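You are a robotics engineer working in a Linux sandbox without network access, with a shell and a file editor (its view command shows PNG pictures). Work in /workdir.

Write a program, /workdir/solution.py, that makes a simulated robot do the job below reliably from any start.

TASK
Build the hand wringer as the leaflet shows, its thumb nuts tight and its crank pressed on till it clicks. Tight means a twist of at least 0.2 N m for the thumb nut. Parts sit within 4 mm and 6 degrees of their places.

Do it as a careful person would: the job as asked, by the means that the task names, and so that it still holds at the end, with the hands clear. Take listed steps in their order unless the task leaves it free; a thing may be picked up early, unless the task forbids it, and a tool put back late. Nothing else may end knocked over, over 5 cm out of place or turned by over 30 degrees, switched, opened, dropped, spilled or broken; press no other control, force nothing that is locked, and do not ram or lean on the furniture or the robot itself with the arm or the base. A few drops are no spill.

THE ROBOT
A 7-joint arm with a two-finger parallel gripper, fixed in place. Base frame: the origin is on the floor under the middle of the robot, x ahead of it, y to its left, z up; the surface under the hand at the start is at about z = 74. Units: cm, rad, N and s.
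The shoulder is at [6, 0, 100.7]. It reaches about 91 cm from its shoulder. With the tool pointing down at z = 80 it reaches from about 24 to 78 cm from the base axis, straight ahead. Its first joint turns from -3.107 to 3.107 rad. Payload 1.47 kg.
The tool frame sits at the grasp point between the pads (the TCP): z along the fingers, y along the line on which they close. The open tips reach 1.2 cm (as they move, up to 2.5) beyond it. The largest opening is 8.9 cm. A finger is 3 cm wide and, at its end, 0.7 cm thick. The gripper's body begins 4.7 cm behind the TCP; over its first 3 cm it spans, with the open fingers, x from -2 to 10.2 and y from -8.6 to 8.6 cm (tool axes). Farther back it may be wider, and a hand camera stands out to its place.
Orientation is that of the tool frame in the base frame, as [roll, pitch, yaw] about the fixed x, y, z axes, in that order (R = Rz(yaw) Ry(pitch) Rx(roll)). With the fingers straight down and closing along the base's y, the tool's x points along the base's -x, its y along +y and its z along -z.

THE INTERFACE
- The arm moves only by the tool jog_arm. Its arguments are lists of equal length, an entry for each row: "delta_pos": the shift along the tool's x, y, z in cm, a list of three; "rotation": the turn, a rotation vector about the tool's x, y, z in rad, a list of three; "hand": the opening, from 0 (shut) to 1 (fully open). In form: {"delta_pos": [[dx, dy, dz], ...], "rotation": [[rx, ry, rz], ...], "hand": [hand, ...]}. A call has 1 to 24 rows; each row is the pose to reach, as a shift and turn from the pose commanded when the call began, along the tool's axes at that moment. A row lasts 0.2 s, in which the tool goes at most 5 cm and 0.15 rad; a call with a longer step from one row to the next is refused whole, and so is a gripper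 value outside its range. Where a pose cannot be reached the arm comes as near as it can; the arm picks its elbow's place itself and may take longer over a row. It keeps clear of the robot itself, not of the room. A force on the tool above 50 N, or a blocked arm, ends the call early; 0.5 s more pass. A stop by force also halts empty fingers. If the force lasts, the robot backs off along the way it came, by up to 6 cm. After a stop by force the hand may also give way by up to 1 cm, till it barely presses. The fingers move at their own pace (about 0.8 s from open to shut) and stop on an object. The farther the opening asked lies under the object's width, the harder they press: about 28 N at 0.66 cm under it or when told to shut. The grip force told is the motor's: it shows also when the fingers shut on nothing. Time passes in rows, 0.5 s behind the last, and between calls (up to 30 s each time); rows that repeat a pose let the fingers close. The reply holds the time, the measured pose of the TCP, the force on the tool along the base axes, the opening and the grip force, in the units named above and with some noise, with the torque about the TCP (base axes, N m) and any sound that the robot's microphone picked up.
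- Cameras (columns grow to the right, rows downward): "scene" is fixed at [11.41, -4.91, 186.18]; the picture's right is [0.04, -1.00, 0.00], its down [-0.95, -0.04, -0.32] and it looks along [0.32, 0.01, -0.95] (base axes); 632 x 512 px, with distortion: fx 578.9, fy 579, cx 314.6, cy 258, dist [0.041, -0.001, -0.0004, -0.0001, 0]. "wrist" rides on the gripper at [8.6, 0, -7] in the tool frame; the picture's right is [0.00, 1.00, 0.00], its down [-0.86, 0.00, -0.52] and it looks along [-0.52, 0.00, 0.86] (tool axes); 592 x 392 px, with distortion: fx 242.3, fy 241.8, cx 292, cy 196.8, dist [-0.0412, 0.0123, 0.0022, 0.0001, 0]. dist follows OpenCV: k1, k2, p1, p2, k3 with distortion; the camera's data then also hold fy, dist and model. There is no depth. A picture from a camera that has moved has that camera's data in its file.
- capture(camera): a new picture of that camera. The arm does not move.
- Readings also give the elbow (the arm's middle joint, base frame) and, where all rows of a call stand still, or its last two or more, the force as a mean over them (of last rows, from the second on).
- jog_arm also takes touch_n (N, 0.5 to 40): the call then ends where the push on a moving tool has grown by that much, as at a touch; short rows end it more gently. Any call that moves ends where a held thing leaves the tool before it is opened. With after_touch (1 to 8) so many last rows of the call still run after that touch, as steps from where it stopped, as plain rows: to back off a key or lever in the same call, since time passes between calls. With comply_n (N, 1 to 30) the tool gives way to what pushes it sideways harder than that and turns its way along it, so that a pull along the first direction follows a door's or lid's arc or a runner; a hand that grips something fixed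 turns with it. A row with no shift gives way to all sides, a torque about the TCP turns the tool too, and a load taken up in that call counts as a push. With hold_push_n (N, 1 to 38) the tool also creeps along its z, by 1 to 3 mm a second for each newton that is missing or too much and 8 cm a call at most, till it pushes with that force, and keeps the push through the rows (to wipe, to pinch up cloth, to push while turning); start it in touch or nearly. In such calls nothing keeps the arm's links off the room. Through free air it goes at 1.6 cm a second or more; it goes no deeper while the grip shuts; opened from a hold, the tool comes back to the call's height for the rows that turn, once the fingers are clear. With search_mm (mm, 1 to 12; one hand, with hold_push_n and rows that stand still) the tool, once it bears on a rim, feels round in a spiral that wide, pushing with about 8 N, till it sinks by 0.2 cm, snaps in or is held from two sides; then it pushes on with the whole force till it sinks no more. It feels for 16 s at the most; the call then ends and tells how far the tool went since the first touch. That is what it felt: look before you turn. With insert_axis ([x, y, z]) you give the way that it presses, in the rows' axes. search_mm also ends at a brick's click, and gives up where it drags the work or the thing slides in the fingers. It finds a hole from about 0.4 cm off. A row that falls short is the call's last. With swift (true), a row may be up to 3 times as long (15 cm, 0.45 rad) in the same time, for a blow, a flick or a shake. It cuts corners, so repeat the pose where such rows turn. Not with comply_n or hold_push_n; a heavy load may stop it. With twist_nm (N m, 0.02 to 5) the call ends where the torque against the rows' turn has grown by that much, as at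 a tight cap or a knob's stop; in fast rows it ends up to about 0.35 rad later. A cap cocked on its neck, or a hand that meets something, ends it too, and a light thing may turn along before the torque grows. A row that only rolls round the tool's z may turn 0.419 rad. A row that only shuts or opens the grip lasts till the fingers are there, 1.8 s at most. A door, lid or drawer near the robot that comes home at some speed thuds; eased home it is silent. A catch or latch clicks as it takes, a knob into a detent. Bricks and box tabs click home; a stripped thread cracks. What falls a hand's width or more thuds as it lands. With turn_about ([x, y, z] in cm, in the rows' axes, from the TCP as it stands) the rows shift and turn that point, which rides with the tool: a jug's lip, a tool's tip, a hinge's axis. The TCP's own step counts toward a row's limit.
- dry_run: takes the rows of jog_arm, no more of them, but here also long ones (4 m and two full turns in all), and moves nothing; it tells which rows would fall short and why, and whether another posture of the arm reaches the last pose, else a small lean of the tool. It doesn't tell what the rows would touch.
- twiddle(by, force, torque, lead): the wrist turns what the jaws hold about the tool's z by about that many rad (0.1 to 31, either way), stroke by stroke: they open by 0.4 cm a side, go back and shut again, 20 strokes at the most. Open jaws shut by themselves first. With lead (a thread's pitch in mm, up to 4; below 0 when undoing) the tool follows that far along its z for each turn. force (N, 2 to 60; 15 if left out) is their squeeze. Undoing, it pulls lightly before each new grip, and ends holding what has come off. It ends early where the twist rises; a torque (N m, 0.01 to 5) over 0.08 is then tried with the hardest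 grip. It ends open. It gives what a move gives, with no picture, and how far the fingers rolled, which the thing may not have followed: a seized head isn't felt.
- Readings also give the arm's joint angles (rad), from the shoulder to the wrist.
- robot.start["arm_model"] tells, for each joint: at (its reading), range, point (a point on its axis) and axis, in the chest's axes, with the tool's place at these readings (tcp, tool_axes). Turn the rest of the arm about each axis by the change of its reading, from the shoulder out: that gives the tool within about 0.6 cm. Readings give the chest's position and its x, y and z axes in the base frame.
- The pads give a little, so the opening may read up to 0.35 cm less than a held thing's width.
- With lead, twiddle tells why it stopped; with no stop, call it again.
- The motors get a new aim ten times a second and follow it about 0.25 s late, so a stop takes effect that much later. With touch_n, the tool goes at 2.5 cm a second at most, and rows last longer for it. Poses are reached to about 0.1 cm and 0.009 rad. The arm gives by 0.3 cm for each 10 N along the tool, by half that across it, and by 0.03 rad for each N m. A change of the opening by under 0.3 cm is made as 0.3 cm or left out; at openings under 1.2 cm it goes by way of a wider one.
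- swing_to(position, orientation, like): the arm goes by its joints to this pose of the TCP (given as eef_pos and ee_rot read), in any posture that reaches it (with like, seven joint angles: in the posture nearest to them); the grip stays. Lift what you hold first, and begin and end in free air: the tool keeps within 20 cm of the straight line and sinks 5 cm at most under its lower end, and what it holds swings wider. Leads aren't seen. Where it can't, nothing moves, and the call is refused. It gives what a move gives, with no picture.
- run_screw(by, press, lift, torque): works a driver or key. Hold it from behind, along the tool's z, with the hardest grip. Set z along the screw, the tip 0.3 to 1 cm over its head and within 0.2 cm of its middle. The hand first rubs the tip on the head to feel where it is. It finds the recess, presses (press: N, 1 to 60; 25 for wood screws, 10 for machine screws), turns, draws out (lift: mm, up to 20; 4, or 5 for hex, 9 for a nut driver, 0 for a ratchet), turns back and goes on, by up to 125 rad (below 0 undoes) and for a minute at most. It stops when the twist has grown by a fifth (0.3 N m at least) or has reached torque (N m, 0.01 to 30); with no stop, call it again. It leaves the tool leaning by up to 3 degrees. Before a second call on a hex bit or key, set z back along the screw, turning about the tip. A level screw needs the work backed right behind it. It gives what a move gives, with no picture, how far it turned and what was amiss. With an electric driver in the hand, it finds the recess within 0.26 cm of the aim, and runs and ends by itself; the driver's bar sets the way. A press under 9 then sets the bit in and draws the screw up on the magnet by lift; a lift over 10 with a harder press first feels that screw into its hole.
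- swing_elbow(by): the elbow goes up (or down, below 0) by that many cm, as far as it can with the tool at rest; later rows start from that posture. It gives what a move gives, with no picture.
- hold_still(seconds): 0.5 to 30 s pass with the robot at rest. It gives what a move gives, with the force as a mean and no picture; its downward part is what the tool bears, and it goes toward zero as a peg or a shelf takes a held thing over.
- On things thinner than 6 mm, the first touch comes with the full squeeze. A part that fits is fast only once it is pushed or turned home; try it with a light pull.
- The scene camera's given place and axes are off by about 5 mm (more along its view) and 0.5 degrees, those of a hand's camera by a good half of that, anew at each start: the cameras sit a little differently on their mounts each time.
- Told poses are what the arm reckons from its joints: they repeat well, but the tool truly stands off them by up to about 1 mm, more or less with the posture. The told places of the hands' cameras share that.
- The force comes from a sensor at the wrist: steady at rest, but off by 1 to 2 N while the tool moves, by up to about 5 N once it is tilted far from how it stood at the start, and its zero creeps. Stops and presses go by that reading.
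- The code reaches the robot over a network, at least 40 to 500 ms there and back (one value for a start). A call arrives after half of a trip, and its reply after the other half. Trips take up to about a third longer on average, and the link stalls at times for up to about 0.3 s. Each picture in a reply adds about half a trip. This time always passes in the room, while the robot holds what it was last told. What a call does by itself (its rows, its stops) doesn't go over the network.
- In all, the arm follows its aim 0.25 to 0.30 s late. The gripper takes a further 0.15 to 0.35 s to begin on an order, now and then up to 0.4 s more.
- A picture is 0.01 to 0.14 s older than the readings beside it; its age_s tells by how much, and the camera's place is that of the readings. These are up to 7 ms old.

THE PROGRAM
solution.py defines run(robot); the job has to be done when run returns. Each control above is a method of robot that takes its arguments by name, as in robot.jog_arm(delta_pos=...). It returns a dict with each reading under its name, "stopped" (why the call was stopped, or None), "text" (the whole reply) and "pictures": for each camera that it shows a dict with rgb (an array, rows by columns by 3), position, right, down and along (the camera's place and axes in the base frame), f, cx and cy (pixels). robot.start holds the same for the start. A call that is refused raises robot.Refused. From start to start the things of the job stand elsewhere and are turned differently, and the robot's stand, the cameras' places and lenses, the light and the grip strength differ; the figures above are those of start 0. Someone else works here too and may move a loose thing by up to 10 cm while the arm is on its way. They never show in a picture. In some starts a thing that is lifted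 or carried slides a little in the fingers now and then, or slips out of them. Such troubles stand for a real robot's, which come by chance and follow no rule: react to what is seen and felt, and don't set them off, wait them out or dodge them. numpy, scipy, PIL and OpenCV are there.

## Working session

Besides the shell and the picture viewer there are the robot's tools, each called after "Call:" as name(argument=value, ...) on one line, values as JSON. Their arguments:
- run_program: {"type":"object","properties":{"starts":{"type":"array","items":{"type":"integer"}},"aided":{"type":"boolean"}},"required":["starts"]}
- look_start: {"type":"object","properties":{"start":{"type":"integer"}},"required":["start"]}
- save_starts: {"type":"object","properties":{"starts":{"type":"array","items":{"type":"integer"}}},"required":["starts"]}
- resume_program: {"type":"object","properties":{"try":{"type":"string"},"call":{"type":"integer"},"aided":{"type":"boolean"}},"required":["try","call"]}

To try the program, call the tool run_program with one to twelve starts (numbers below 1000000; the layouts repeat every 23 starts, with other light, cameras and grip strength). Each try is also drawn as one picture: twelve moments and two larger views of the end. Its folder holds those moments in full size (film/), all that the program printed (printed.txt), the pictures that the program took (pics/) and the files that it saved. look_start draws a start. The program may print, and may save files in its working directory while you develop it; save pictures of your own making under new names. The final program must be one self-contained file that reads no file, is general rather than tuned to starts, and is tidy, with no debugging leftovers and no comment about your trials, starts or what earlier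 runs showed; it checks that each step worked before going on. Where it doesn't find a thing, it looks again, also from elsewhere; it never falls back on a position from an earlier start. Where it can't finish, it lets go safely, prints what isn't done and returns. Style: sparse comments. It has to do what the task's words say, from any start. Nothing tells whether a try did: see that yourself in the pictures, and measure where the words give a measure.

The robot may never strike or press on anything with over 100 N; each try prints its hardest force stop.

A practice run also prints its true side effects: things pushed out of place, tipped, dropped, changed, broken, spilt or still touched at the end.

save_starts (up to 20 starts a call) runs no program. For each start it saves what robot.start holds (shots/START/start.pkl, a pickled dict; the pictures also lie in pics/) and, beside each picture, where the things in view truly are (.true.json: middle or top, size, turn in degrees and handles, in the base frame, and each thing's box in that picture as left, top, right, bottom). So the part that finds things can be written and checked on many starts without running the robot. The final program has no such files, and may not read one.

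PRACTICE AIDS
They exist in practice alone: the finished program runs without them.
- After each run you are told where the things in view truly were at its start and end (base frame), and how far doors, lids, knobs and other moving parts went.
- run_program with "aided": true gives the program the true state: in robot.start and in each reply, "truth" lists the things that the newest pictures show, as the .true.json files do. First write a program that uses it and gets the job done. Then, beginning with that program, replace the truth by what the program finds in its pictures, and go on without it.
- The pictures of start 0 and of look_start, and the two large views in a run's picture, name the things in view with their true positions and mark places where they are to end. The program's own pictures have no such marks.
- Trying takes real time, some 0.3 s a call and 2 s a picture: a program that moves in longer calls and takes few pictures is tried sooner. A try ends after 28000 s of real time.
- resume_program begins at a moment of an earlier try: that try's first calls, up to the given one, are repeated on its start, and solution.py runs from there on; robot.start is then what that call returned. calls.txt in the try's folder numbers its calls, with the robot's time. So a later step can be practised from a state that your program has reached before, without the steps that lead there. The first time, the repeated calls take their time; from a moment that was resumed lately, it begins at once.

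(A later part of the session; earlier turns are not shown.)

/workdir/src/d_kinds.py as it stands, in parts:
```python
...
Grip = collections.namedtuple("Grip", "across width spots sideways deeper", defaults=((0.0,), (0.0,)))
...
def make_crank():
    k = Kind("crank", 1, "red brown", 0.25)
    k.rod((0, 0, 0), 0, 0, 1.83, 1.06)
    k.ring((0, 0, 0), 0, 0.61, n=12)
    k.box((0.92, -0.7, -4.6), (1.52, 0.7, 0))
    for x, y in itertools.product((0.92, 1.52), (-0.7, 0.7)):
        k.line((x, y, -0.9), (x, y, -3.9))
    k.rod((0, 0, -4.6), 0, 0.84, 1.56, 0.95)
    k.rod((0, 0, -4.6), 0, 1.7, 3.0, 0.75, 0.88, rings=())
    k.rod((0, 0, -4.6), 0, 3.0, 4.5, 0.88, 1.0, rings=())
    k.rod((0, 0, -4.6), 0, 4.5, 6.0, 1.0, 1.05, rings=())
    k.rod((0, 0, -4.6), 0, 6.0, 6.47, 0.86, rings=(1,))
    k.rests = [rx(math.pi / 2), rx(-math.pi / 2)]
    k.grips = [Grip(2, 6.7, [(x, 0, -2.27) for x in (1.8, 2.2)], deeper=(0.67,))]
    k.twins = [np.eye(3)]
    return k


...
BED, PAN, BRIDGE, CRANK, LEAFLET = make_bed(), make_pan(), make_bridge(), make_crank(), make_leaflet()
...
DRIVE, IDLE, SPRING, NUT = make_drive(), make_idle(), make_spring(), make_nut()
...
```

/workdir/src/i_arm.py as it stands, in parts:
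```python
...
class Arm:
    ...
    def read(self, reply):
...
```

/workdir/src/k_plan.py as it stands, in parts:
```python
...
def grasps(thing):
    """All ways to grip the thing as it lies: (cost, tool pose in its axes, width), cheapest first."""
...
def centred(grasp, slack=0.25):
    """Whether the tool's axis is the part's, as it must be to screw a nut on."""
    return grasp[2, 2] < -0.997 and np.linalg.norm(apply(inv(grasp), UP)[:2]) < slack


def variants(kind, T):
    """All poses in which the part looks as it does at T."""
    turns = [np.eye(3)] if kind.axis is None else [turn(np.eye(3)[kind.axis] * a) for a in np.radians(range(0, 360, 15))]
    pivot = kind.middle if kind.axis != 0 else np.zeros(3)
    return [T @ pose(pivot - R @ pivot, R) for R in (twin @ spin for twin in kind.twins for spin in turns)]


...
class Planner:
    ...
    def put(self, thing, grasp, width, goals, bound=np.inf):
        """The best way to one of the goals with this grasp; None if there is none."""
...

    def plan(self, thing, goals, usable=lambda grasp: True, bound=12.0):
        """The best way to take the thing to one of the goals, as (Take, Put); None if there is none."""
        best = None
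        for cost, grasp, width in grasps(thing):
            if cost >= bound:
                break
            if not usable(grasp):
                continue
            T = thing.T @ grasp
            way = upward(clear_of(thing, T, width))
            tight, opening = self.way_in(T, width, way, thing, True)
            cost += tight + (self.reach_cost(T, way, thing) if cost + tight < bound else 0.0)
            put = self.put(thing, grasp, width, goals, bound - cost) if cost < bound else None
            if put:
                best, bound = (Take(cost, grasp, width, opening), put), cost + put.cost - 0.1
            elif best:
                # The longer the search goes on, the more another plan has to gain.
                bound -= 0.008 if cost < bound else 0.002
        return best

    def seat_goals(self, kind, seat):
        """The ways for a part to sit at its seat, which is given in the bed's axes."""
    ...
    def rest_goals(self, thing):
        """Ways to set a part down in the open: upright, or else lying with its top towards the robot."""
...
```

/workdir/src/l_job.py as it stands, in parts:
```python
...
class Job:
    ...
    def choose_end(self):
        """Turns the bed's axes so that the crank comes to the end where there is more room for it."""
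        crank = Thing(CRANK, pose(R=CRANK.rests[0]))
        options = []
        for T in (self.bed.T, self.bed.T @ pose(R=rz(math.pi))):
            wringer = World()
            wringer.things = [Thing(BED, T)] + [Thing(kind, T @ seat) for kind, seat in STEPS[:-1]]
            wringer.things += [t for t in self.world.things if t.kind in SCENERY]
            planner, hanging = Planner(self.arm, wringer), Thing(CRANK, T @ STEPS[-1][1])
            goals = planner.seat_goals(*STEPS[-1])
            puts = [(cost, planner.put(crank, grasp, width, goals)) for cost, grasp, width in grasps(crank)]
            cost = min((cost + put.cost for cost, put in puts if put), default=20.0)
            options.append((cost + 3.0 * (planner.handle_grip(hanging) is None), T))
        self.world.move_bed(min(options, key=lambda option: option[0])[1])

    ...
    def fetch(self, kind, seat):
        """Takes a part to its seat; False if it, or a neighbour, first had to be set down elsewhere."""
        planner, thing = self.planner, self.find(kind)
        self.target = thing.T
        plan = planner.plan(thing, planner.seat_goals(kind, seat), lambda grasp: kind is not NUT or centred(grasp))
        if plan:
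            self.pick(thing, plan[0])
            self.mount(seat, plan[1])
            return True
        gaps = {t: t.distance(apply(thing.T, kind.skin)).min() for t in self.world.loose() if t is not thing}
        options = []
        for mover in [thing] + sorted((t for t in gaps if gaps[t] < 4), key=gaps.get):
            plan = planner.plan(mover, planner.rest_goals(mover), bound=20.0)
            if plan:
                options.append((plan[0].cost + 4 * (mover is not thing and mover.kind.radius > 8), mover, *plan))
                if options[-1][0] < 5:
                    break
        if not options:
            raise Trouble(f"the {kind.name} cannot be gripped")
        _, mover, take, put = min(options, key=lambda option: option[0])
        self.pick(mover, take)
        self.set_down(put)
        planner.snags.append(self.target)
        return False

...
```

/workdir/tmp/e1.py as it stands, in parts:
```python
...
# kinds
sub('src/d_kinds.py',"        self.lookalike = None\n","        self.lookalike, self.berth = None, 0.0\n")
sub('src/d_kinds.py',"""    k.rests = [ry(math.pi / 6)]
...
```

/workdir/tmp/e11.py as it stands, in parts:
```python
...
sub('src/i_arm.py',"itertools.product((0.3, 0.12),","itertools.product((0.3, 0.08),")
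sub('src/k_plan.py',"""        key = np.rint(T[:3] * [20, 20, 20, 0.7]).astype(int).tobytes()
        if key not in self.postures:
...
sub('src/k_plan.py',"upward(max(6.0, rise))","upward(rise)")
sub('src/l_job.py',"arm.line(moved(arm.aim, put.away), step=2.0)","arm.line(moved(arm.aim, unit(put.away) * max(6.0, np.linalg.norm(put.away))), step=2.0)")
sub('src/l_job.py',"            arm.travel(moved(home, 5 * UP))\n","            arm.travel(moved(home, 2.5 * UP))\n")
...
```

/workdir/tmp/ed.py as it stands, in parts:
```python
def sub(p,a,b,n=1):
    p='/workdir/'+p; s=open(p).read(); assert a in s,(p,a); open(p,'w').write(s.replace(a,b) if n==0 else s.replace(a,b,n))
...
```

```bash
cd /workdir && cat src/j_sight.py tmp/wrap.py tmp/sm.sh tmp/lg.sh
```

```text
def eye_pose(target, yaw, tilt, distance):
    """The tool pose that shows `target` from `distance`, the camera facing `yaw` and tilted up by `tilt`."""
    R = downward(yaw, tilt - CAMERA_TILT)
    ray = flat(yaw) * math.sin(tilt - 0.1) - UP * math.cos(tilt - 0.1)
    return pose(np.asarray(target) - distance * ray - R @ CAMERA, R)


def fits(T, seat):
    return all(np.less(apart(T, seat), (0.33, 0.1)))


class Sight:
    """Takes pictures with the hand's camera and keeps the world up to date."""

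    def __init__(self, robot, arm, world):
        self.robot, self.arm, self.world = robot, arm, world
        self.mount, self.tone, self.searches = np.eye(4), None, 0
        self.recent, self.likenesses = [], []
        self.shift = np.array(robot.start["pictures"]["wrist"]["position"]) - apply(arm.T, CAMERA)
        scene = robot.start["pictures"]["scene"]
        eye, along = np.array(scene["position"]), np.array(scene["along"])
        self.centre = eye + along * (TABLE - eye[2]) / along[2]

    def snap(self):
        view = View(self.robot.capture(camera="wrist")["pictures"]["wrist"], self.mount, self.shift)
        view.hide_hand(self.arm.width)
        if self.tone is not None:
            view.colours = colour_maps(view.rgb, self.tone)
        if self.arm.load:
            self.arm.load.T = view.tool @ inv(self.arm.grasp)
        return view

    def outward(self, point):
        return heading(point - self.arm.kin.shoulder)

    def visit(self, poses, most=99):
        """Pictures from those of the poses that the arm can get to."""
        views = []
        for T in poses:
            if len(views) < most and self.arm.can_stand(T) and self.arm.get_to(T):
                views.append(self.snap())
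        return views

    def sweep(self, radius, height, degrees):
        angles = self.outward(self.centre) + np.radians(degrees)
        if wrap(self.outward(self.arm.T[:3, 3]) - angles.mean()) > 0:
            angles = angles[::-1]
        foot = np.r_[self.arm.kin.shoulder[:2], TABLE]
        return self.visit(eye_pose(foot + flat(a) * radius, a + math.pi, 0.0, height) for a in angles)

    def survey(self):
        """Calibrates the hand's camera and finds everything on the table."""
        world = self.world
        self.arm.grip(OPEN)
        views = self.sweep(53, 40, (-48, -24, 0, 24, 48))
        if len(views) < 3:
            raise Trouble("the table cannot be looked over")
        hand_view = copy.copy(views[0])
        hand_view.rgb = np.sort([v.rgb for v in views], axis=0)[-2]
        hand_view.free = np.ones_like(hand_view.free)
        place_camera(hand_view)
        calibrate(hand_view, [], [], [], (3, 2, 1.5))
        self.tone = table_tone(views)
        for view in views:
            view.hide_hand(OPEN)
            view.colours = colour_maps(view.rgb, self.tone)
        self.find_leaflet(views)
        world.detect(views, [BED] + BOARDS, self.centre, 70)
        while not world.of(BED):
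            self.search([BED])
        bed = world.of(BED)[0]
        facing = self.outward(bed.middle) + math.pi
        near = self.visit(eye_pose(bed.T[:3, 3] + 6 * UP, facing + a, 0.35, 31) for a in (-1.9, 0, 1.9))
        calibrate(hand_view, [bed], views + near, world.things, (4, 3, 2, 2, 1.5, 1.5))
        for kinds in (PARTS[:4], PARTS[4:]):
            world.detect(views, kinds, self.centre, 70)

    def find_leaflet(self, views):
        pictures = [reply["pictures"]["scene"] for reply in (self.robot.start, self.robot.capture(camera="scene"))]
        scenes = [View(picture, np.eye(4), 0) for picture in pictures]
        for view in scenes:
            view.colours = colour_maps(view.rgb, table_tone(scenes))
        for group in (scenes, views):
            if not self.world.of(LEAFLET):
                self.world.detect(group, [LEAFLET], self.centre, 60)

    def search(self, kinds):
        """Looks over the whole table again, from other places each time."""
        self.searches += 1
        if self.searches > 8:
            raise Trouble(f"the {kinds[0].name} is nowhere to be seen")
        radius, height = ((45, 33), (62, 33), (53, 40), (38, 35))[(self.searches - 1) % 4]
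        views = self.sweep(radius, height, np.arange(-60, 61, 20) + (7, -7, 0)[self.searches % 3])
        if views:
            self.world.detect(views, kinds, self.centre, 85)

    def viewpoints(self, thing, distance):
        """Tool poses round a thing, those first from which most of it shows."""
        X = apply(thing.T, thing.kind.marrow[:40])
        others = [t for t in self.world.things if t is not thing and t is not self.arm.load]
        options = []
        for rank, (turned, tilt) in enumerate(((0.7, 0.45), (-0.7, 0.45), (1.3, 0.35), (-1.3, 0.35), (0.0, 0.35),
                                               (0.0, 0.0), (0.9, -0.15), (-0.9, -0.15), (0.0, -0.3), (0.0, -0.55))):
            T = eye_pose(thing.middle, self.outward(thing.middle) + math.pi + turned, tilt, distance)
            hidden = np.any([t.entry(X, apply(T, CAMERA) - X) < 1 for t in others], axis=0).mean()
            options.append((0.05 * rank + hidden, T))
        return [T for _, T in sorted(options, key=lambda option: option[0])]

    def close_views(self, thing):
        distance = 21 + 0.6 * max(0.0, thing.kind.radius - 5)
        self.recent = self.visit(self.viewpoints(thing, distance) + self.viewpoints(thing, distance + 9), 2)
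        return self.recent

    def look(self, thing):
        """Looks closely at a loose thing and its neighbours; gives it as it lies now, or None."""
        world, kind = self.world, thing.kind
        views = self.close_views(thing)
        near = {t.kind for t in world.loose() if t.distance(thing.middle[None])[0] < 10 + kind.radius}
        for group, radius in ((PARTS[:4], 13), (PARTS[4:], 8 + 0.5 * kind.radius)):
            kinds = [k for k in group if k in near or k is kind or len(world.of(k)) < k.count]
            if kinds and views:
                world.detect(views, kinds, thing.middle, radius, close=True)
        if thing in world.things:
            world.things.remove(thing)
        thing = self.nearest(kind, thing.middle, 4.0)
        if thing and views and kind.radius < 8:
            world.try_leaning(thing, views)
        return thing

    def nearest(self, kind, point, within):
        found = [(np.linalg.norm((t.middle - point)[:2]), t) for t in self.world.loose() if t.kind is kind]
        return min((f for f in found if f[0] < within), key=lambda f: f[0], default=(0, None))[1]

    def look_around(self, kind, point):
        """Looks for a part that has gone from near `point`."""
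        foot = np.r_[point[:2], TABLE]
        options = ((0.8, 0.3), (-0.8, 0.3), (0.0, 0.0), (0.0, -0.35), (0.8, -0.2), (-0.8, -0.2))
        views = self.visit((eye_pose(foot, self.outward(foot) + math.pi + a, tilt, 34) for a, tilt in options), 3)
        if views:
            self.world.detect(views, [kind], foot, 22)

    def refit(self, thing, views, firm, higher=0.0):
        """A copy of the thing, fitted to the pictures and scored; None if too little of it is in view."""
        others = [t for t in self.world.things if t is not thing]
        guess = Thing(thing.kind, moved(thing.T, higher * UP))
        refine(guess, views, others, firm, (4, 3, 2, 1.5, 1.5))
        return guess if judge(guess, views, others) else None

    def confirm(self, thing):
        """Fits a part to one more picture; False if it is not where it was seen."""
        view, firm = self.snap(), firmness(0.1, 0.01, spin=0.03)
        now = self.refit(thing, [view], firm)
        if now and now.score < 0.2:
            return False
        thing.T = (self.refit(thing, self.recent + [view], firm) or thing).T
        return True

    def check_seat(self, thing):
        """A part that was just let go, as the pictures show it; None if it is not to be seen there."""
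        for look in (lambda: [self.snap()], lambda: self.close_views(thing)):
            views, seen = look(), None
            self.track_bed(views)
            for higher in (0.0, 0.6, 1.2):
                guess = self.refit(thing, views, firmness(0.15, 0.05, 0.25), higher)
                if guess and guess.score > (seen.score + 0.05 if seen else 0.2):
                    seen = guess
                if seen and fits(seen.T, thing.T):
                    return seen
        return seen

    def memorise(self):
        """Fits the gripped part to a picture and learns the edges that it shows."""
        view, load = self.snap(), self.arm.load
        refine(load, [view], [], slackness(view.tool, 0.06, 0.06, 0.02), (3, 2, 1.5))
        self.arm.grasp = inv(load.T) @ view.tool
        self.likenesses = [(kind, share / (edges_met(view, Thing(kind, load.T)) + 3))
                           for kind, share in ((likeness(view, load, self.world.things), 0.7), (load.kind, 0.3))]

    def check_load(self, view):
        """Measures how the held part has slid in the fingers; False if that cannot be made out."""
        load, (x, y, z) = self.arm.load, view.tool[:3, :3].T
        pads, angle = apply(view.tool, (0, 0, 1.5)), min(0.4, 1.5 / load.kind.radius)
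        pivot = np.r_[np.cross(y, load.middle - pads), y]
        aside, deeper, fall = (np.r_[d, 0, 0, 0] for d in (x, z, unit(y * y[2] - UP)))
        fine = lattice((aside, 0.2, 13), (deeper, 0.2, 13), (pivot, angle / 4, 13))
        guesses = []
        for spans in ((), ((pivot, angle, 41), (fall, 0.15, 5)), ((fall, 1.0, 41), (pivot, angle / 3, 13)),
                      ((aside, 0.4, 11), (deeper, 0.4, 11), (pivot, angle / 2, 15)),
                      ((aside, 1.0, 17), (deeper, 1.0, 17), (pivot, angle, 13))):
            guess = Thing(self.likenesses[0][0], load.T)
            if spans:
                leap(guess, [view], [], lattice(*spans), 34)
                leap(guess, [view], [], fine, 8, 0.75)
            refine(guess, [view], [], slackness(view.tool, 0.1, 0.2, 0.03), (3, 2, 1.5, 1.5))
            guess.score = sum(weight * edges_met(view, Thing(kind, guess.T)) for kind, weight in self.likenesses)
            slide = np.linalg.norm(apply(guess.T @ inv(load.T), pads) - pads)
            guess.evidence = guess.score - 0.08 * slide - 0.6 * apart(guess.T, load.T)[1] - 0.05 * bool(spans)
            guesses.append(guess)
        best = max(guesses, key=lambda guess: guess.evidence)
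        if best.score > 0.33:
            load.T, self.arm.grasp = best.T, inv(best.T) @ view.tool
        load.score = best.score
        return best.score > 0.33

    def track_bed(self, views):
        """Fits the bed to new pictures; False if they do not show it where it was."""
        seen = self.refit(self.world.of(BED)[0], views, firmness(0.04, 1e-4, 0.04, 0.002))
        if not seen or seen.score < 0.25:
            return False
        self.world.move_bed(seen.T)
        return True

    def find_bed(self):
        """Finds the bed again, with what is built on it, looking past the held part."""
        world, here = self.world, self.arm.aim
        if self.track_bed(self.visit((moved(here, here[:3, 1] * side + 5 * UP) for side in (12, -12)), 1)):
            return
        bed = world.of(BED)[0]
        foot = bed.T[:3, 3]
        poses = ((eye_pose(foot, self.outward(foot) + math.pi + a, 0.2, 40), side) for a, side in
                 ((-1.0, 16), (-1.0, -16), (1.0, 16), (1.0, -16), (0.0, 16), (0.0, -16)))
        views = self.visit((T @ pose((0, side, 0)) for T, side in poses), 4)
        built = [t for t in world.things if t.seat is not None]
        rest = [t for t in world.things if t is not bed and t not in built and t is not self.arm.load]
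        best = Thing(BED, bed.T)
        for guess in [best] + list(world.guess(views, [BED], foot, 16, False, [])):
            if guess.T[:3, 0] @ bed.T[:3, 0] < 0:
                guess.T = guess.T @ pose(R=rz(math.pi))
            for _ in range(2):
                world.settle(guess, views, rest + [Thing(t.kind, guess.T @ t.seat) for t in built], False)
            best = max(best, guess, key=lambda t: t.evidence)
        if best.score < 0.25:
            raise Trouble("the bed is not to be seen")
        world.move_bed(best.T)


import pickle, time, sys, traceback
np.set_printoptions(precision=2, suppress=True, linewidth=200)
_LOG = open('log.txt', 'w'); _S = dict(depth=0, job=None, pics=0, truth=[], calls=0); _SNAPS = []
_NAMES = {'wringer bed': BED, 'drip pan': PAN, 'pedestal block': PEDESTAL, 'wooden block': WOOD, 'pressure block': PRESSURE, 'drive roller': DRIVE, 'idle roller': IDLE, 'wringer bridge': BRIDGE, 'pressure spring': SPRING, 'thumb nut': NUT}
def L(*a): print(' ' * _S['depth'] + ' '.join(str(x) for x in a), file=_LOG, flush=True)
def _short(s): return (s or '').replace('the force on the tool changed by as much as was asked', 'TOUCH').replace('stopped in row', 'row')[:170]
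def _tilt(T): return math.degrees(math.acos(np.clip(T[2, 2], -1, 1)))
def _terr(t):
    c = [(np.linalg.norm(np.array(s['centre']) - t.middle), s) for s in _S['truth'] if _NAMES.get(s['name']) is t.kind or (t.kind is CRANK and 'crank' in s['name'])]
    if not c: return ''
    d, s = min(c, key=lambda x: x[0])
    return 'terr %s tilt %.1f' % (t.middle - np.array(s['centre']), s['tilt'])
def _d(t): return '%s %s yaw %.1f tilt %.1f s%.2f %s' % (t.kind.name, t.middle, math.degrees(heading(t.T[:3, 0])), _tilt(t.T), t.score, _terr(t))
class _Rec:
    def __init__(s, r): s.r = r; s.start = r.start; s.Refused = r.Refused
    def __getattr__(s, n):
        def f(**k):
            _S['calls'] += 1
            r = getattr(s.r, n)(**k)
            if n == 'capture':
                _S['truth'] = r.get('truth', []); _S['pics'] += 1; _S['pic'] = {a: b for a, b in r['pictures'][k['camera']].items() if a != 'rgb'}
            else:
                o = {a: b for a, b in k.items() if a not in ('delta_pos', 'rotation', 'hand', 'position', 'orientation', 'like')}
                L('.%d' % _S['calls'], n[:5], len(k.get('hand', '')) or '', np.array(k['delta_pos'][-1]) if 'delta_pos' in k else '', o or '', 't%.0f' % r['time'], r['eef_pos'], 'F', r.get('mean force', r['ft_force']), r['moment'], 'w', r['grip_width'], r.get('heard', ''), _short(r['stopped']), *[(a, r[a]) for a in ('fingers rolled', 'strokes') if a in r])
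            return r
        return f
def _hook(cls, name, pre=None, post=None):
    f = getattr(cls, name)
    def g(self, *a, **k):
        t0 = time.process_time(); m = pre(self, *a, **k) if pre else None; _S['depth'] += 1
        try: r = f(self, *a, **k)
        except (Trouble, Failure) as e:
            _S['depth'] -= 1
            if not getattr(e, 'told', 0): L('!!', name, type(e).__name__, e); e.told = 1
            raise
        _S['depth'] -= 1
        if post: L(name, post(self, r, m, *a, **k), 'cpu%.0f' % (time.process_time() - t0))
        return r
    setattr(cls, name, g)
def _state(job):
    w, a, s = job.world, job.arm, job.sight
    return dict(things=[(t.kind.name, t.T, t.score, t.seat, t is a.load) for t in w.things], dropped=w.dropped, mount=s.mount.copy(), tone=s.tone, shift=s.shift, width=a.width, grasp=a.grasp, reply={k: v for k, v in a.reply.items() if k != 'pictures'}, todo=len(job.todo), call=_S['calls'])
def _snap(self, r, m):
    _SNAPS.append(dict(_state(_S['job']), n=_S['pics'], pic=_S['pic'], truth=_S['truth'], by=sys._getframe(2).f_code.co_name)); return '#%d' % _S['pics']
_hook(Sight, 'snap', None, _snap)
_hook(Sight, 'survey', None, lambda s, r, m: 'mount %s %s\n' % (s.mount[:3, 3], np.degrees(rotvec(s.mount[:3, :3]))) + '\n'.join('   ' + _d(t) for t in s.world.things))
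_hook(Sight, 'look', lambda s, t: L('look at', _d(t)), lambda s, r, m, t: r and _d(r))
for _n in ('search', 'look_around', 'find_bed'): _hook(Sight, _n, lambda s, *a, _n=_n: L('>', _n, a[:1] and getattr(a[0], 'name', '')), lambda s, r, m, *a: [(t.kind.name[:4], t.middle.round(1).tolist(), round(t.score, 2)) for t in s.world.loose() if a and (t.kind is a[0] or (isinstance(a[0], list) and t.kind in a[0]))])
_judge = judge
def judge(thing, views, others):
    r = _judge(thing, views, others); _S['judged'] = (thing, r); return r
def _last(T):
    g, ok = _S['judged']; return 'seen %s s%.2f d%s a%s' % (ok, g.score, apply(g.T, g.kind.middle) - apply(T, g.kind.middle), np.degrees(rotvec(g.T[:3, :3] @ T[:3, :3].T)))
_hook(Sight, 'confirm', lambda s, t: t.T, lambda s, r, m, t: '%s %s %s' % (r, _last(m), _terr(t)))
_hook(Sight, 'check_seat', lambda s, t: t.T, lambda s, r, m, t: '%s %s %s' % (bool(r and fits(r.T, t.T)), _last(t.T), _terr(t)))
_hook(Sight, 'track_bed', lambda s, v: s.world.of(BED)[0].T, lambda s, r, m, v: '%s %s' % (r, _last(m)))
_hook(Sight, 'check_load', lambda s, v: s.arm.grasp, lambda s, r, m, v: '%s s%.2f d%s a%s %s' % (r, s.arm.load.score, apply(inv(s.arm.grasp), s.arm.load.kind.middle) - apply(inv(m), s.arm.load.kind.middle), np.degrees(rotvec(s.arm.grasp[:3, :3].T @ m[:3, :3])), _terr(s.arm.load)))
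_hook(Sight, 'memorise', lambda s: s.arm.grasp, lambda s, r, m: 'd%s a%s %s' % (apply(inv(s.arm.grasp), s.arm.load.kind.middle) - apply(inv(m), s.arm.load.kind.middle), np.degrees(rotvec(s.arm.grasp[:3, :3].T @ m[:3, :3])), _terr(s.arm.load)))
def _plan(s, p, m, t, *a, **k):
    if not p: return 'NONE'
    take, put = p; ln = lambda T: math.degrees(math.acos(np.clip(-T[2, 2], -1, 1))) * np.sign(-T[2, 0] + 1e-9)
    return '%.1f+%.1f w%.1f/%.1f/%.1f l%.0f/%.0f p%s drop %.1f' % (take.cost, put.cost, take.width, take.opening, put.opening, ln(t.T @ take.grasp), ln(put.goal @ take.grasp), apply(take.grasp, (0, 0, tip(take.width))).round(1), put.drop)
_hook(Planner, 'plan', None, _plan)
_hook(Job, 'step', lambda s, k, seat: L('STEP', k.name, seat[:3, 3], 'call', _S['calls']), lambda s, r, m, k, seat: 'done')
for _n in ('pick', 'set_down', 'mount', 'lay_aside', 'hang'): _hook(Job, _n, lambda s, *a, _n=_n: L('>', _n))
for _n in ('lower', 'start_thread', 'press_on'): _hook(Job, _n, lambda s, T, *a: L('> to', T[:3, 3]), lambda s, r, m, T, *a: '%s left %s' % (r, (s.arm.T - T)[:3, 3]))
_hook(Job, 'tighten', None, lambda s, r, m, h, l: '%s left %s' % (r, (s.arm.T - h)[:3, 3]))
_init = Job.__init__
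def _init2(self, robot): _init(self, robot); _S['job'] = self
Job.__init__ = _init2
_run = run
def run(robot):
    t0 = time.time()
    try: _run(_Rec(robot))
    except Exception: L(traceback.format_exc()); print(traceback.format_exc()[-500:])
    st = {k: v for k, v in robot.start.items() if k != 'pictures'}
    pickle.dump(dict(snaps=_SNAPS, start=st, end=_state(_S['job'])), open('data.pkl', 'wb'))
    L('END real %.0f cpu %.0f' % (time.time() - t0, time.process_time()))
# compact summary of the newest runs of the given starts
for n in "$@"; do f=$(ls /workdir/runs/*_start$n/log.txt | tail -1); echo "== $n (layout $((n%23)))  $(tail -1 $f)  $(grep -c '^step done' $f) steps"
awk '/^STEP/{s=$2" "$3" @"$NF; p=0} /!!|lower False|start_thread False|press_on False|check_seat False|check_load False|confirm False|> search|> look_around|> set_down|look None|Traceback|Error|thud/{ if(!p){print " "s; p=1}; sub(/ cpu[0-9]+$/,""); gsub(/  +/," "); print "   " substr($0,1,140)}' $f; done
# lg.sh start from_call to_call
f=$(ls /workdir/runs/*_start$1/log.txt | tail -1)
awk -v a=$2 -v b=$3 '{ if (match($0,/^ *\.[0-9]+ /)) { s=$1; sub(/\./,"",s); c=s+0 } if (c>=a && c<=b) print }' $f | sed "s/ cpu[0-9]*\$//; s/seen True //; s/ tilt 0.0\$//; s/  */ /g; s/jog_a/j/; s/{'touch_n': \([0-9]*\)}/T\1/; s/, / /g; s/'//g" | cut -c1-${4:-190}
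```

```bash
cd /workdir && cat tmp/sim.py tmp/why.py tmp/rp.py tmp/ed.py
```

```text
# kinematic simulation: sim.py SEED world...   (world = start number with fit2.pkl or data.pkl)
__name__='x'
exec(open('/workdir/tmp/rp.py').read())
def world_of(n):
    if n<200:
        d=rundir(n); D=pickle.load(open(d+'/data.pkl','rb')); m,th=pickle.load(open(d+'/fit2.pkl','rb')); st=dict(D['start'])
    else:
        D=data(n); s=[s for s in D['snaps'] if len(s['things'])>10][0]; th=[(t[0],t[1]) for t in s['things']]; st=dict(D['start']); d=rdir(n)
    st['pictures']={c:json.load(open('%s/pics/000_%s.json'%(d,c))) for c in ('wrist','scene')}
    st.setdefault('stopped',None)
    return st,[Thing(KN[a],T) for a,T in th]
NOTES=[]
def note(*a): NOTES.append(' '.join(str(x) for x in a))
class Sim:
    class Refused(Exception): pass
    def __init__(s,st):
        s.start=st; s.kin=Kinematics(st); s.q=np.array(st['joint angles']); s.T=s.aim=T_of(st); s.w=8.88; s.job=None; s.calls=0; s.t=0
        s.q=s.kin.descend(s.T,s.q,s.q,0,True)
    def reply(s,stopped=None):
        s.calls+=1
        return {'eef_pos':s.T[:3,3].tolist(),'ee_rot':Rotation.from_matrix(s.T[:3,:3]).as_euler('xyz').tolist(),'joint angles':s.q.tolist(),'grip_width':s.w,'ft_force':[0,0,0],'stopped':stopped,'gripper_force':0,'fingers rolled':18}
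    def check(s,T,q,what,lim):
        a=s.job.arm; r=a.room(T,q)
        if r<lim: note('CLOSE %.2f'%r,what,sys._getframe(4).f_code.co_name,s.job.todo and s.job.todo[0][0].name)
    def jog_arm(s,delta_pos,rotation,hand,**o):
        A=s.aim; caller=sys._getframe(2).f_code.co_name; prev=A
        for d,r in zip(delta_pos,rotation):
            T=A@pose(d,turn(r)); far,ang=apart(prev,T); assert far<5 and ang<.15,(far,ang); prev=T
            s.t+=max(.2,far/2.5 if 'touch_n' in o else 0)
            q=s.kin.descend(T,s.q,s.q,0.02,True); F=s.kin.forward(q)[0]
            if apart(F,T)[0]>.2 or apart(F,T)[1]>.02:
                note('SHORT',caller,sys._getframe(3).f_code.co_name,q); s.q,s.T,s.aim=q,F,F; return s.reply()
            if np.abs(q-s.q).max()>.6: note('JUMP',caller,s.q,q)
            s.q,s.T,s.aim=q,T,T
            if caller=='steer': s.check(T,q,'steer',0.3)
        s.t+=.7
        s.w=hand[-1]*OPEN if hand[-1]>0 else (s.w if s.job.arm.load else s.job.want)
        return s.reply()
    def swing_to(s,position,orientation,like):
        s.T=s.aim=pose(position,Rotation.from_euler('xyz',orientation).as_matrix()); s.t+=1+np.abs(s.q-like).max(); s.q=np.array(like)
        if s.q[1]<-.85: note('LOWQ1',s.q,sys._getframe(4).f_code.co_name)
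        return s.reply()
    def twiddle(s,**k): s.w=4; s.t+=140; return s.reply('rose to the torque')
Sight.snap=lambda s:1
def _look(s,t):
    v=s.close_views(t)
    if len(v)<2: note('VIEWS',len(v),t.kind.name,t.middle)
    return t
Sight.look=_look; Sight.confirm=lambda s,t:True; Sight.memorise=lambda s:None; Sight.check_load=lambda s,v:True; Sight.track_bed=lambda s,v:True
Sight.check_seat=lambda s,t:t
def _survey(s):
    s.arm.grip(OPEN); th=s.world.things; s.world.things=[]
    v=s.sweep(53, 40, (-48, -24, 0, 24, 48)); s.world.things=th; bed=s.world.of(BED)[0]; facing = s.outward(bed.middle) + math.pi
    near = s.visit(eye_pose(bed.T[:3, 3] + 6 * UP, facing + a, 0.35, 31) for a in (-1.9, 0, 1.9))
    if len(v)<5 or len(near)<2: note('SURVEY',len(v),len(near))
Sight.survey=_survey
def _search(s,k): raise Failure('missing '+k[0].name)
Sight.search=_search
def _fit(s,T,seat,drop): return s.arm.line(moved(T,UP*drop))
Job.lower=Job.press_on=_fit
def _thread(s,T,seat,_):
    arm=s.arm; arm.line(moved(T,UP*.85)); axis = pose((T @ inv(arm.grasp))[:3, 3])
    arm.rows([axis @ pose(R=rz(-a)) @ inv(axis) @ arm.aim for a in np.arange(0.1, 1.55, 0.1)]); return True
Job.start_thread=_thread
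_pick=Job.pick
_hang=Job.hang
def hang(s,c):
    s.want=2.0
    if s.planner.handle_grip(c) is None: note('NO HANDLE GRIP')
    _hang(s,c)
Job.hang=hang
def pick(s,t,take): s.want=take.width; return _pick(s,t,take)
Job.pick=pick
_sd=Job.set_down
def sd(s,put):
    t=s.arm.load; _sd(s,put); t.T=put.goal; note('set down',t.kind.name,'flips',flips(t.kind,t.T[:3,:3]),'drop',put.drop,'%.1f'%put.cost)
Job.set_down=sd
_plan=Planner.plan
def plan(s,t,*a,**k):
    t0=time.process_time(); p=_plan(s,t,*a,**k); dt=time.process_time()-t0
    if not p or dt>12 or p[0].cost+p[1].cost>5.5: note('plan',t.kind.name,'flips',flips(t.kind,t.T[:3,:3]),t.middle.round(0),p and '%.1f+%.1f'%(p[0].cost,p[1].cost),'%.0fs'%dt)
    return p
Planner.plan=plan
_ti=Trouble.__init__
def ti(s,*a): _ti(s,*a); note('!!',a[0],[sys._getframe(i).f_code.co_name for i in (1,2,3)])
Trouble.__init__=ti
def scatter(job,t,rng,drop):
    w=job.world; k=t.kind; bed=job.bed
    for _ in range(200):
        if drop:
            f=rng.random(); xy=(t.middle+f*(bed.middle-t.middle))[:2]+rng.normal(size=2)*3; R=rz(rng.random()*6.3)@k.rests[rng.integers(len(k.rests))]
        else:
            xy=t.middle[:2]+flat(rng.random()*6.3)[:2]*rng.random()*10; R=rz(rng.normal()*.3)@t.T[:3,:3]
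        for lv in (TABLE,TABLE+BOARD):
            T=k.resting(R,xy,lv); X=apply(T,k.skin)
            if lv>TABLE and min(b.beyond(xy) for b in w.things if b.kind in BOARDS)>-1: continue
            if all(o.distance(X).min()>-.02 and Thing(k,T).distance(apply(o.T,o.kind.skin)).min()>-.02 for o in w.things if o is not t):
                t.T=T; return
def simulate(n,seed):
    st,th=world_of(n); r=Sim(st); job=Job(r); r.job=job; job.world.things=th; NOTES.clear(); rng=np.random.default_rng(seed*1000+n); t0=time.process_time()
    for k in PARTS:
        for t in sorted(job.world.of(k),key=lambda t:-t.score)[k.count:]: th.remove(t)
    job.todo=[s for i,s in enumerate(STEPS) if sum(x[0] is s[0] for x in STEPS[:i+1])<=len(job.world.of(s[0]))]
    miss=len(STEPS)-len(job.todo); _step=job.step
    def step(kind,seat):
        c=[t for t in job.world.loose() if t.kind is kind]
        if seed and rng.random()<.5: scatter(job,c[-1],rng,kind.radius<8 and rng.random()<.7)
        _step(kind,seat)
    job.step=step
    try: job.build(); res='ok'
    except (Trouble,Failure) as e: res='FAIL %s %s'%(e,job.todo[0][0].name); pickle.dump((n,[(t.kind.name,t.T,t.seat) for t in job.world.things]),open('/workdir/tmp/fail_%d_%d.pkl'%(n,seed),'wb'))
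    job.leave()
    print('==',n,'layout',n%23,'seed',seed,res,'missing',miss,'calls',r.calls,'t%.0f cpu%.0f'%(r.t,time.process_time()-t0))
    for x,c in collections.Counter(NOTES).items(): print('   ',x[:150],'x%d'%c if c>1 else '')
    sys.stdout.flush()
if sys.argv[1]!='-':
    for n in sys.argv[2:]: simulate(int(n),int(sys.argv[1]))
import sys; a=sys.argv[1:]; sys.argv=['x','-']
exec(open('/workdir/tmp/sim.py').read())
def failed(n,seed):
    n,th=pickle.load(open('/workdir/tmp/fail_%s_%s.pkl'%(n,seed),'rb')); st,_=world_of(n); r=Sim(st); job=Job(r); r.job=job
    for name,T,seat in th: t=Thing(KN[name],T); t.seat=seat; job.world.things.append(t)
    return job
def blocker(w,balls,skip=()):
    c=[(round(float((t.distance(balls[:,:3])-balls[:,3]).min()-t.kind.berth),2),t.kind.name[:8]) for t in w.things if t not in skip]+[(round(float((balls[:,2]-balls[:,3]).min()-TABLE),2),'table')]
    return min(c)
def why(job,t,most=14):
    P=job.planner; print(t.kind.name,t.middle,'tilt %.0f'%tilt(t),'r%.0f'%np.linalg.norm((t.middle-job.arm.kin.shoulder)[:2]),[(o.kind.name[:6],round(float(o.distance(apply(t.T,t.kind.skin)).min()),1)) for o in job.world.things if o is not t and o.distance(apply(t.T,t.kind.skin)).min()<4])
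    rows=[]
    for cost,g,wd in grasps(t):
        T=t.T@g; way=upward(clear_of(t,T,wd)); balls=np.vstack([placed(moved(T,s),hand_balls(round(min(OPEN,wd+.7),1))) for s in way])
        b=min(blocker(job.world,balls),blocker(job.world,placed(T,hand_balls(round(wd,1))),[t])); rc=P.reach_cost(T,way,t)
        rows.append((rc==np.inf,-b[0],'%.1f w%.1f lean %.0f %s'%(cost,wd,math.degrees(math.acos(-T[2,2])),apply(g,(0,0,tip(wd))).round(1)),b,'reach %.1f'%rc))
    print(len(rows),'grasps',sum(not r[0] for r in rows),'reachable')
    for r in sorted(rows)[:most]: print('   ',*r[2:])
if a and a[0]!='-':
    job=failed(a[0],a[1])
    for t in job.world.loose():
        if t.kind.name.startswith(a[2]): why(job,t,int(a[3]) if len(a)>3 else 6)
exec(open('/workdir/tmp/dev.py').read())
class Fake:
    class Refused(Exception): pass
def rdir(n): return os.path.dirname(sorted(glob.glob('/workdir/runs/*_start%d/data.pkl'%n))[-1]) if isinstance(n,int) else '/workdir/runs/'+n
_D={}
def data(n):
    if n not in _D: _D[n]=pickle.load(open(rdir(n)+'/data.pkl','rb'))
    return _D[n]
def pics(n): return sorted(glob.glob(rdir(n)+'/pics/*.png'),key=lambda f:(int(os.path.basename(f).split('_')[0]),f))
def snap_of(n,k): return [s for s in data(n)['snaps'] if s['n']==k][0]
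def view_at(n,k,mount=None,tone=None):
    s=snap_of(n,k); e=data(n)['end']
    v=View(dict(s['pic'],rgb=cv2.imread(pics(n)[k+1])[:,:,::-1]),e['mount'].copy() if mount is None else mount,s['shift'])
    v.hide_hand(s['width']); v.colours=colour_maps(v.rgb,e['tone']); return v
def state(n,k):
    s=snap_of(n,k) if k else data(n)['end']; r=Fake(); r.start=dict(data(n)['start']); r.start.update(s['reply'])
    r.start['pictures']={c:json.load(open('%s/pics/000_%s.json'%(rdir(n),c))) for c in ('wrist','scene')}
    job=Job(r); w,a,g=job.world,job.arm,job.sight; w.dropped=s['dropped']
    for name,T,score,seat,held in s['things']:
        t=Thing(KN[name],T); t.score,t.seat=score,seat; w.things.append(t)
        if held: a.load,a.grasp=t,s['grasp']
    g.mount,g.tone,g.shift=s['mount'].copy(),s['tone'],s['shift']; job.todo=STEPS[len(STEPS)-s['todo']:]
    return job
def show(items,out='/workdir/tmp/o.png',sc=1,cols=2,lines=True):
    ims=[]
    for n,k in items:
        j=state(n,k); im=draw(view_at(n,k),j.world.things if lines else [],sc); cv2.putText(im,'%s #%d'%(n,k),(4,14),0,.5,(0,255,255),1); ims.append(im)
    grid(ims,out,cols)
def grid(ims,out='/workdir/tmp/o.png',cols=2):
    while len(ims)%cols: ims.append(0*ims[0])
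    cv2.imwrite(out,np.vstack([np.hstack(ims[i:i+cols]) for i in range(0,len(ims),cols)]))
def big(v,things,t,sc=3,size=(200,130)):
    im=cv2.resize(v.rgb[:,:,::-1].astype(np.uint8),None,fx=sc,fy=sc,interpolation=cv2.INTER_CUBIC)
    for x in ([t] if t else []):
        p,_=x.kind.edges(apply(inv(x.T),v.eye)); X=apply(x.T,p); ok=(apply(inv(v.T),X)[:,2]>2)&v.inside(v.project(X))
        for o in things: ok&=o.entry(X,v.eye-X,-.06)>1
        for u in v.project(X[ok]): cv2.circle(im,tuple(int(c) for c in (u+.5)*sc-.5),1,(255,255,0),-1)
    c=(v.project(t.middle) if t else np.array([296,200]))*sc
    return cv2.getRectSubPix(im,(size[0]*sc,size[1]*sc),tuple(map(float,c)))
def sub(p,a,b,n=1):
    p='/workdir/'+p; s=open(p).read(); assert a in s,(p,a); open(p,'w').write(s.replace(a,b) if n==0 else s.replace(a,b,n))
def between(p,a,b,new):
    p='/workdir/'+p; s=open(p).read(); i=s.index(a); j=s.index(b,i+1) if b else len(s); open(p,'w').write(s[:i]+new+s[j:])
```

```bash
cd /workdir && export OMP_NUM_THREADS=1 OPENBLAS_NUM_THREADS=1 && python3 tmp/why.py 260 0 crank 12 | head -30; python3 tmp/why.py 265 0 crank 12 | head -30; cat tmp/t40.py | head -40; grep -n "crank" -i runs/*_start260/log.txt | head -10;  grep -n "crank" -i runs/*_start265/log.txt | head
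```

```text
crank [72.36 36.76 76.03] tilt 90 r76 [('parts ', 0.1)]
40 grasps 0 reachable
    1.0 w6.7 lean 0 [ 2.2 -0.7 -2.3] (0.37, 'crank') reach inf
    1.0 w6.7 lean 0 [ 2.2 -0.7 -2.3] (0.37, 'crank') reach inf
    1.1 w6.7 lean 0 [ 1.8 -0.7 -2.3] (0.37, 'crank') reach inf
    1.1 w6.7 lean 0 [ 1.8 -0.7 -2.3] (0.37, 'crank') reach inf
    1.0 w6.7 lean 12 [ 2.1 -0.5 -2.3] (0.33, 'parts bo') reach inf
    1.0 w6.7 lean 12 [ 2.1 -0.5 -2.3] (0.33, 'parts bo') reach inf
    1.1 w6.7 lean 12 [ 1.7 -0.5 -2.3] (0.33, 'parts bo') reach inf
    1.1 w6.7 lean 12 [ 1.7 -0.5 -2.3] (0.33, 'parts bo') reach inf
    1.5 w6.7 lean 21 [ 1.6 -0.3 -2.3] (0.33, 'parts bo') reach inf
    1.5 w6.7 lean 21 [ 1.6 -0.3 -2.3] (0.33, 'parts bo') reach inf
    2.1 w6.7 lean 21 [ 2.  -0.3 -2.3] (0.33, 'parts bo') reach inf
    2.1 w6.7 lean 21 [ 2.  -0.3 -2.3] (0.33, 'parts bo') reach inf
crank [72.32 36.72 75.91] tilt 90 r76 [('parts ', 0.2)]
40 grasps 0 reachable
    2.2 w6.7 lean 37 [ 2.6  0.1 -2.3] (0.38, 'crank') reach inf
    2.2 w6.7 lean 37 [ 2.6  0.1 -2.3] (0.38, 'crank') reach inf
    2.4 w6.7 lean 45 [ 2.7  0.3 -2.3] (0.38, 'crank') reach inf
    4.2 w6.7 lean 60 [ 1.2  0.5 -2.3] (0.38, 'crank') reach inf
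    1.0 w6.7 lean 0 [ 2.2 -0.7 -2.3] (0.37, 'crank') reach inf
    1.0 w6.7 lean 0 [ 2.2 -0.7 -2.3] (0.37, 'crank') reach inf
    1.0 w6.7 lean 12 [ 1.7 -0.5 -2.3] (0.37, 'crank') reach inf
    1.0 w6.7 lean 12 [ 1.7 -0.5 -2.3] (0.37, 'crank') reach inf
    1.0 w6.7 lean 12 [ 1.9 -0.5 -2.3] (0.37, 'crank') reach inf
    1.0 w6.7 lean 12 [ 1.9 -0.5 -2.3] (0.37, 'crank') reach inf
    1.0 w6.7 lean 12 [ 2.1 -0.5 -2.3] (0.37, 'crank') reach inf
    1.0 w6.7 lean 12 [ 2.1 -0.5 -2.3] (0.37, 'crank') reach inf
import sys; sys.argv=['x','-']
exec(open('/workdir/tmp/sim.py').read())
for n in (113,109,253,254,257,259,260,261,262,264,265,268):
    st,th=world_of(n); r=Sim(st); job=Job(r); r.job=job; job.world.things=th
    out=[]; t0=time.time()
    for T in (job.bed.T, job.bed.T @ pose(R=rz(math.pi))):
        w=World(); sc=[t for t in th if t.kind in SCENERY]; w.things=[Thing(BED, T)] + [Thing(kind, T @ seat) for kind, seat in STEPS[:-1]]+sc
        P=Planner(job.arm,w); c=Thing(CRANK, pose(R=CRANK.rests[0])); goals=P.seat_goals(*STEPS[-1])
        res=[]
        for cost,g,wd in grasps(c):
            put=P.put(c,g,wd,goals) if goals else None
            if put: res.append((round(float(cost+put.cost),1),round(math.degrees(math.asin(g[0,2]))),int(np.sign(g[0,0])),round(math.degrees(math.acos(put.goal[2,2])))))
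        seat=T@STEPS[-1][1]; rel=seat[:3,3]-job.arm.kin.shoulder
        out.append('r%.0f dir%.0f leaf%.1f %s %s'%(np.linalg.norm(rel[:2]),math.degrees(wrap(heading(T[:3,0])-heading(rel))),min([t.distance(seat[None,:3,3])[0] for t in sc if t.kind is LEAFLET]+[99]),P.handle_grip(Thing(CRANK,seat)) is not None,sorted(res)[:2]+[len(res)]))
    print(n,n%23,' | '.join(out),'%.0fs'%(time.time()-t0))
32:   crank [72.36 36.76 76.03] yaw -44.5 tilt 90.0 s0.52 
32:   crank [72.32 36.72 75.91] yaw -44.8 tilt 90.0 s0.46 
```

```bash
cd /workdir && export OMP_NUM_THREADS=1 OPENBLAS_NUM_THREADS=1 && python3 - <<'E'
exec(open('tmp/ed.py').read())
sub('src/d_kinds.py','''    k.grips = [Grip(2, 6.7, [(x, 0, -2.27) for x in (1.8, 2.2)], deeper=(0.67,))]
''','''    k.grips = [Grip(2, 6.7, [(x, 0, -2.27) for x in (1.8, 2.2)], deeper=(0.67,)),
               Grip(0, 5.63, [(3.655, 0, -4.6)], deeper=(0.67,))]
''')
sub('src/k_plan.py','''def variants(kind, T):''','''def suits(kind, grasp):
    """Whether a part that is held like this can be fitted: the crank is pressed on by hub and handle together."""
    return centred(grasp) if kind is NUT else kind is not CRANK or abs(grasp[2, 1]) > 0.9


def variants(kind, T):''')
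sub('src/k_plan.py','''    def plan(self, thing, goals, usable=lambda grasp: True, bound=12.0):
        """The best way to take the thing to one of the goals, as (Take, Put); None if there is none."""
        best = None''','''    def plan(self, thing, goals, fitting):
        """The best way to take the thing to one of the goals, as (Take, Put); None if there is none."""
        best, bound = None, 12.0 if fitting else 20.0''')
sub('src/k_plan.py','''            if not usable(grasp):''','''            if fitting and not suits(thing.kind, grasp):''')
sub('src/l_job.py','''planner.seat_goals(kind, seat), lambda grasp: kind is not NUT or centred(grasp))''','''planner.seat_goals(kind, seat), fitting=True)''')
sub('src/l_job.py','''planner.rest_goals(mover), bound=20.0)''','''planner.rest_goals(mover), fitting=False)''')
sub('src/l_job.py','''            puts = [(cost, planner.put(crank, grasp, width, goals)) for cost, grasp, width in grasps(crank)]
''','''            puts = [(cost, planner.put(crank, grasp, width, goals))
                    for cost, grasp, width in grasps(crank) if suits(CRANK, grasp)]
''')
E
bash tmp/mk.sh; (python3 tmp/sim.py 0 260 > tmp/s1.txt 2>&1 &) ; python3 tmp/sim.py 0 265 2>&1 | head -30; sleep 5; head -30 tmp/s1.txt
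```

```text
ok
== 265 layout 12 seed 0 ok missing 0 calls 372 t1213 cpu115
    plan spring flips 0 [81. 23. 75.] 1.2+1.0 37s 
    SHORT line screw_down [ 0.98  1.04 -0.    0.42  0.    1.68  0.13] 
    SHORT line screw_down [ 0.89  1.01 -0.    0.42  0.    1.7   0.04] 
    plan thumb nut flips 0 [76. 26. 76.] None 3s 
    set down thumb nut flips 0 drop 0.4 0.3 
    plan crank flips 0 [72. 37. 76.] None 1s 
    set down crank flips 0 drop 0.4 0.8 
== 260 layout 7 seed 0 ok missing 0 calls 407 t1249 cpu108
    plan spring flips 0 [78. 27. 76.] 1.3+1.3 30s 
    plan thumb nut flips 2 [75. 20. 75.] None 0s 
    plan thumb nut flips 2 [75. 20. 75.] 3.6+7.2 22s 
    set down thumb nut flips 1 drop 0 7.2 
    plan thumb nut flips 1 [50. 23. 76.] None 0s 
    set down thumb nut flips 0 drop 0.8 3.7 
    plan crank flips 0 [72. 37. 76.] None 1s 
    set down crank flips 0 drop 0.4 0.7 
```

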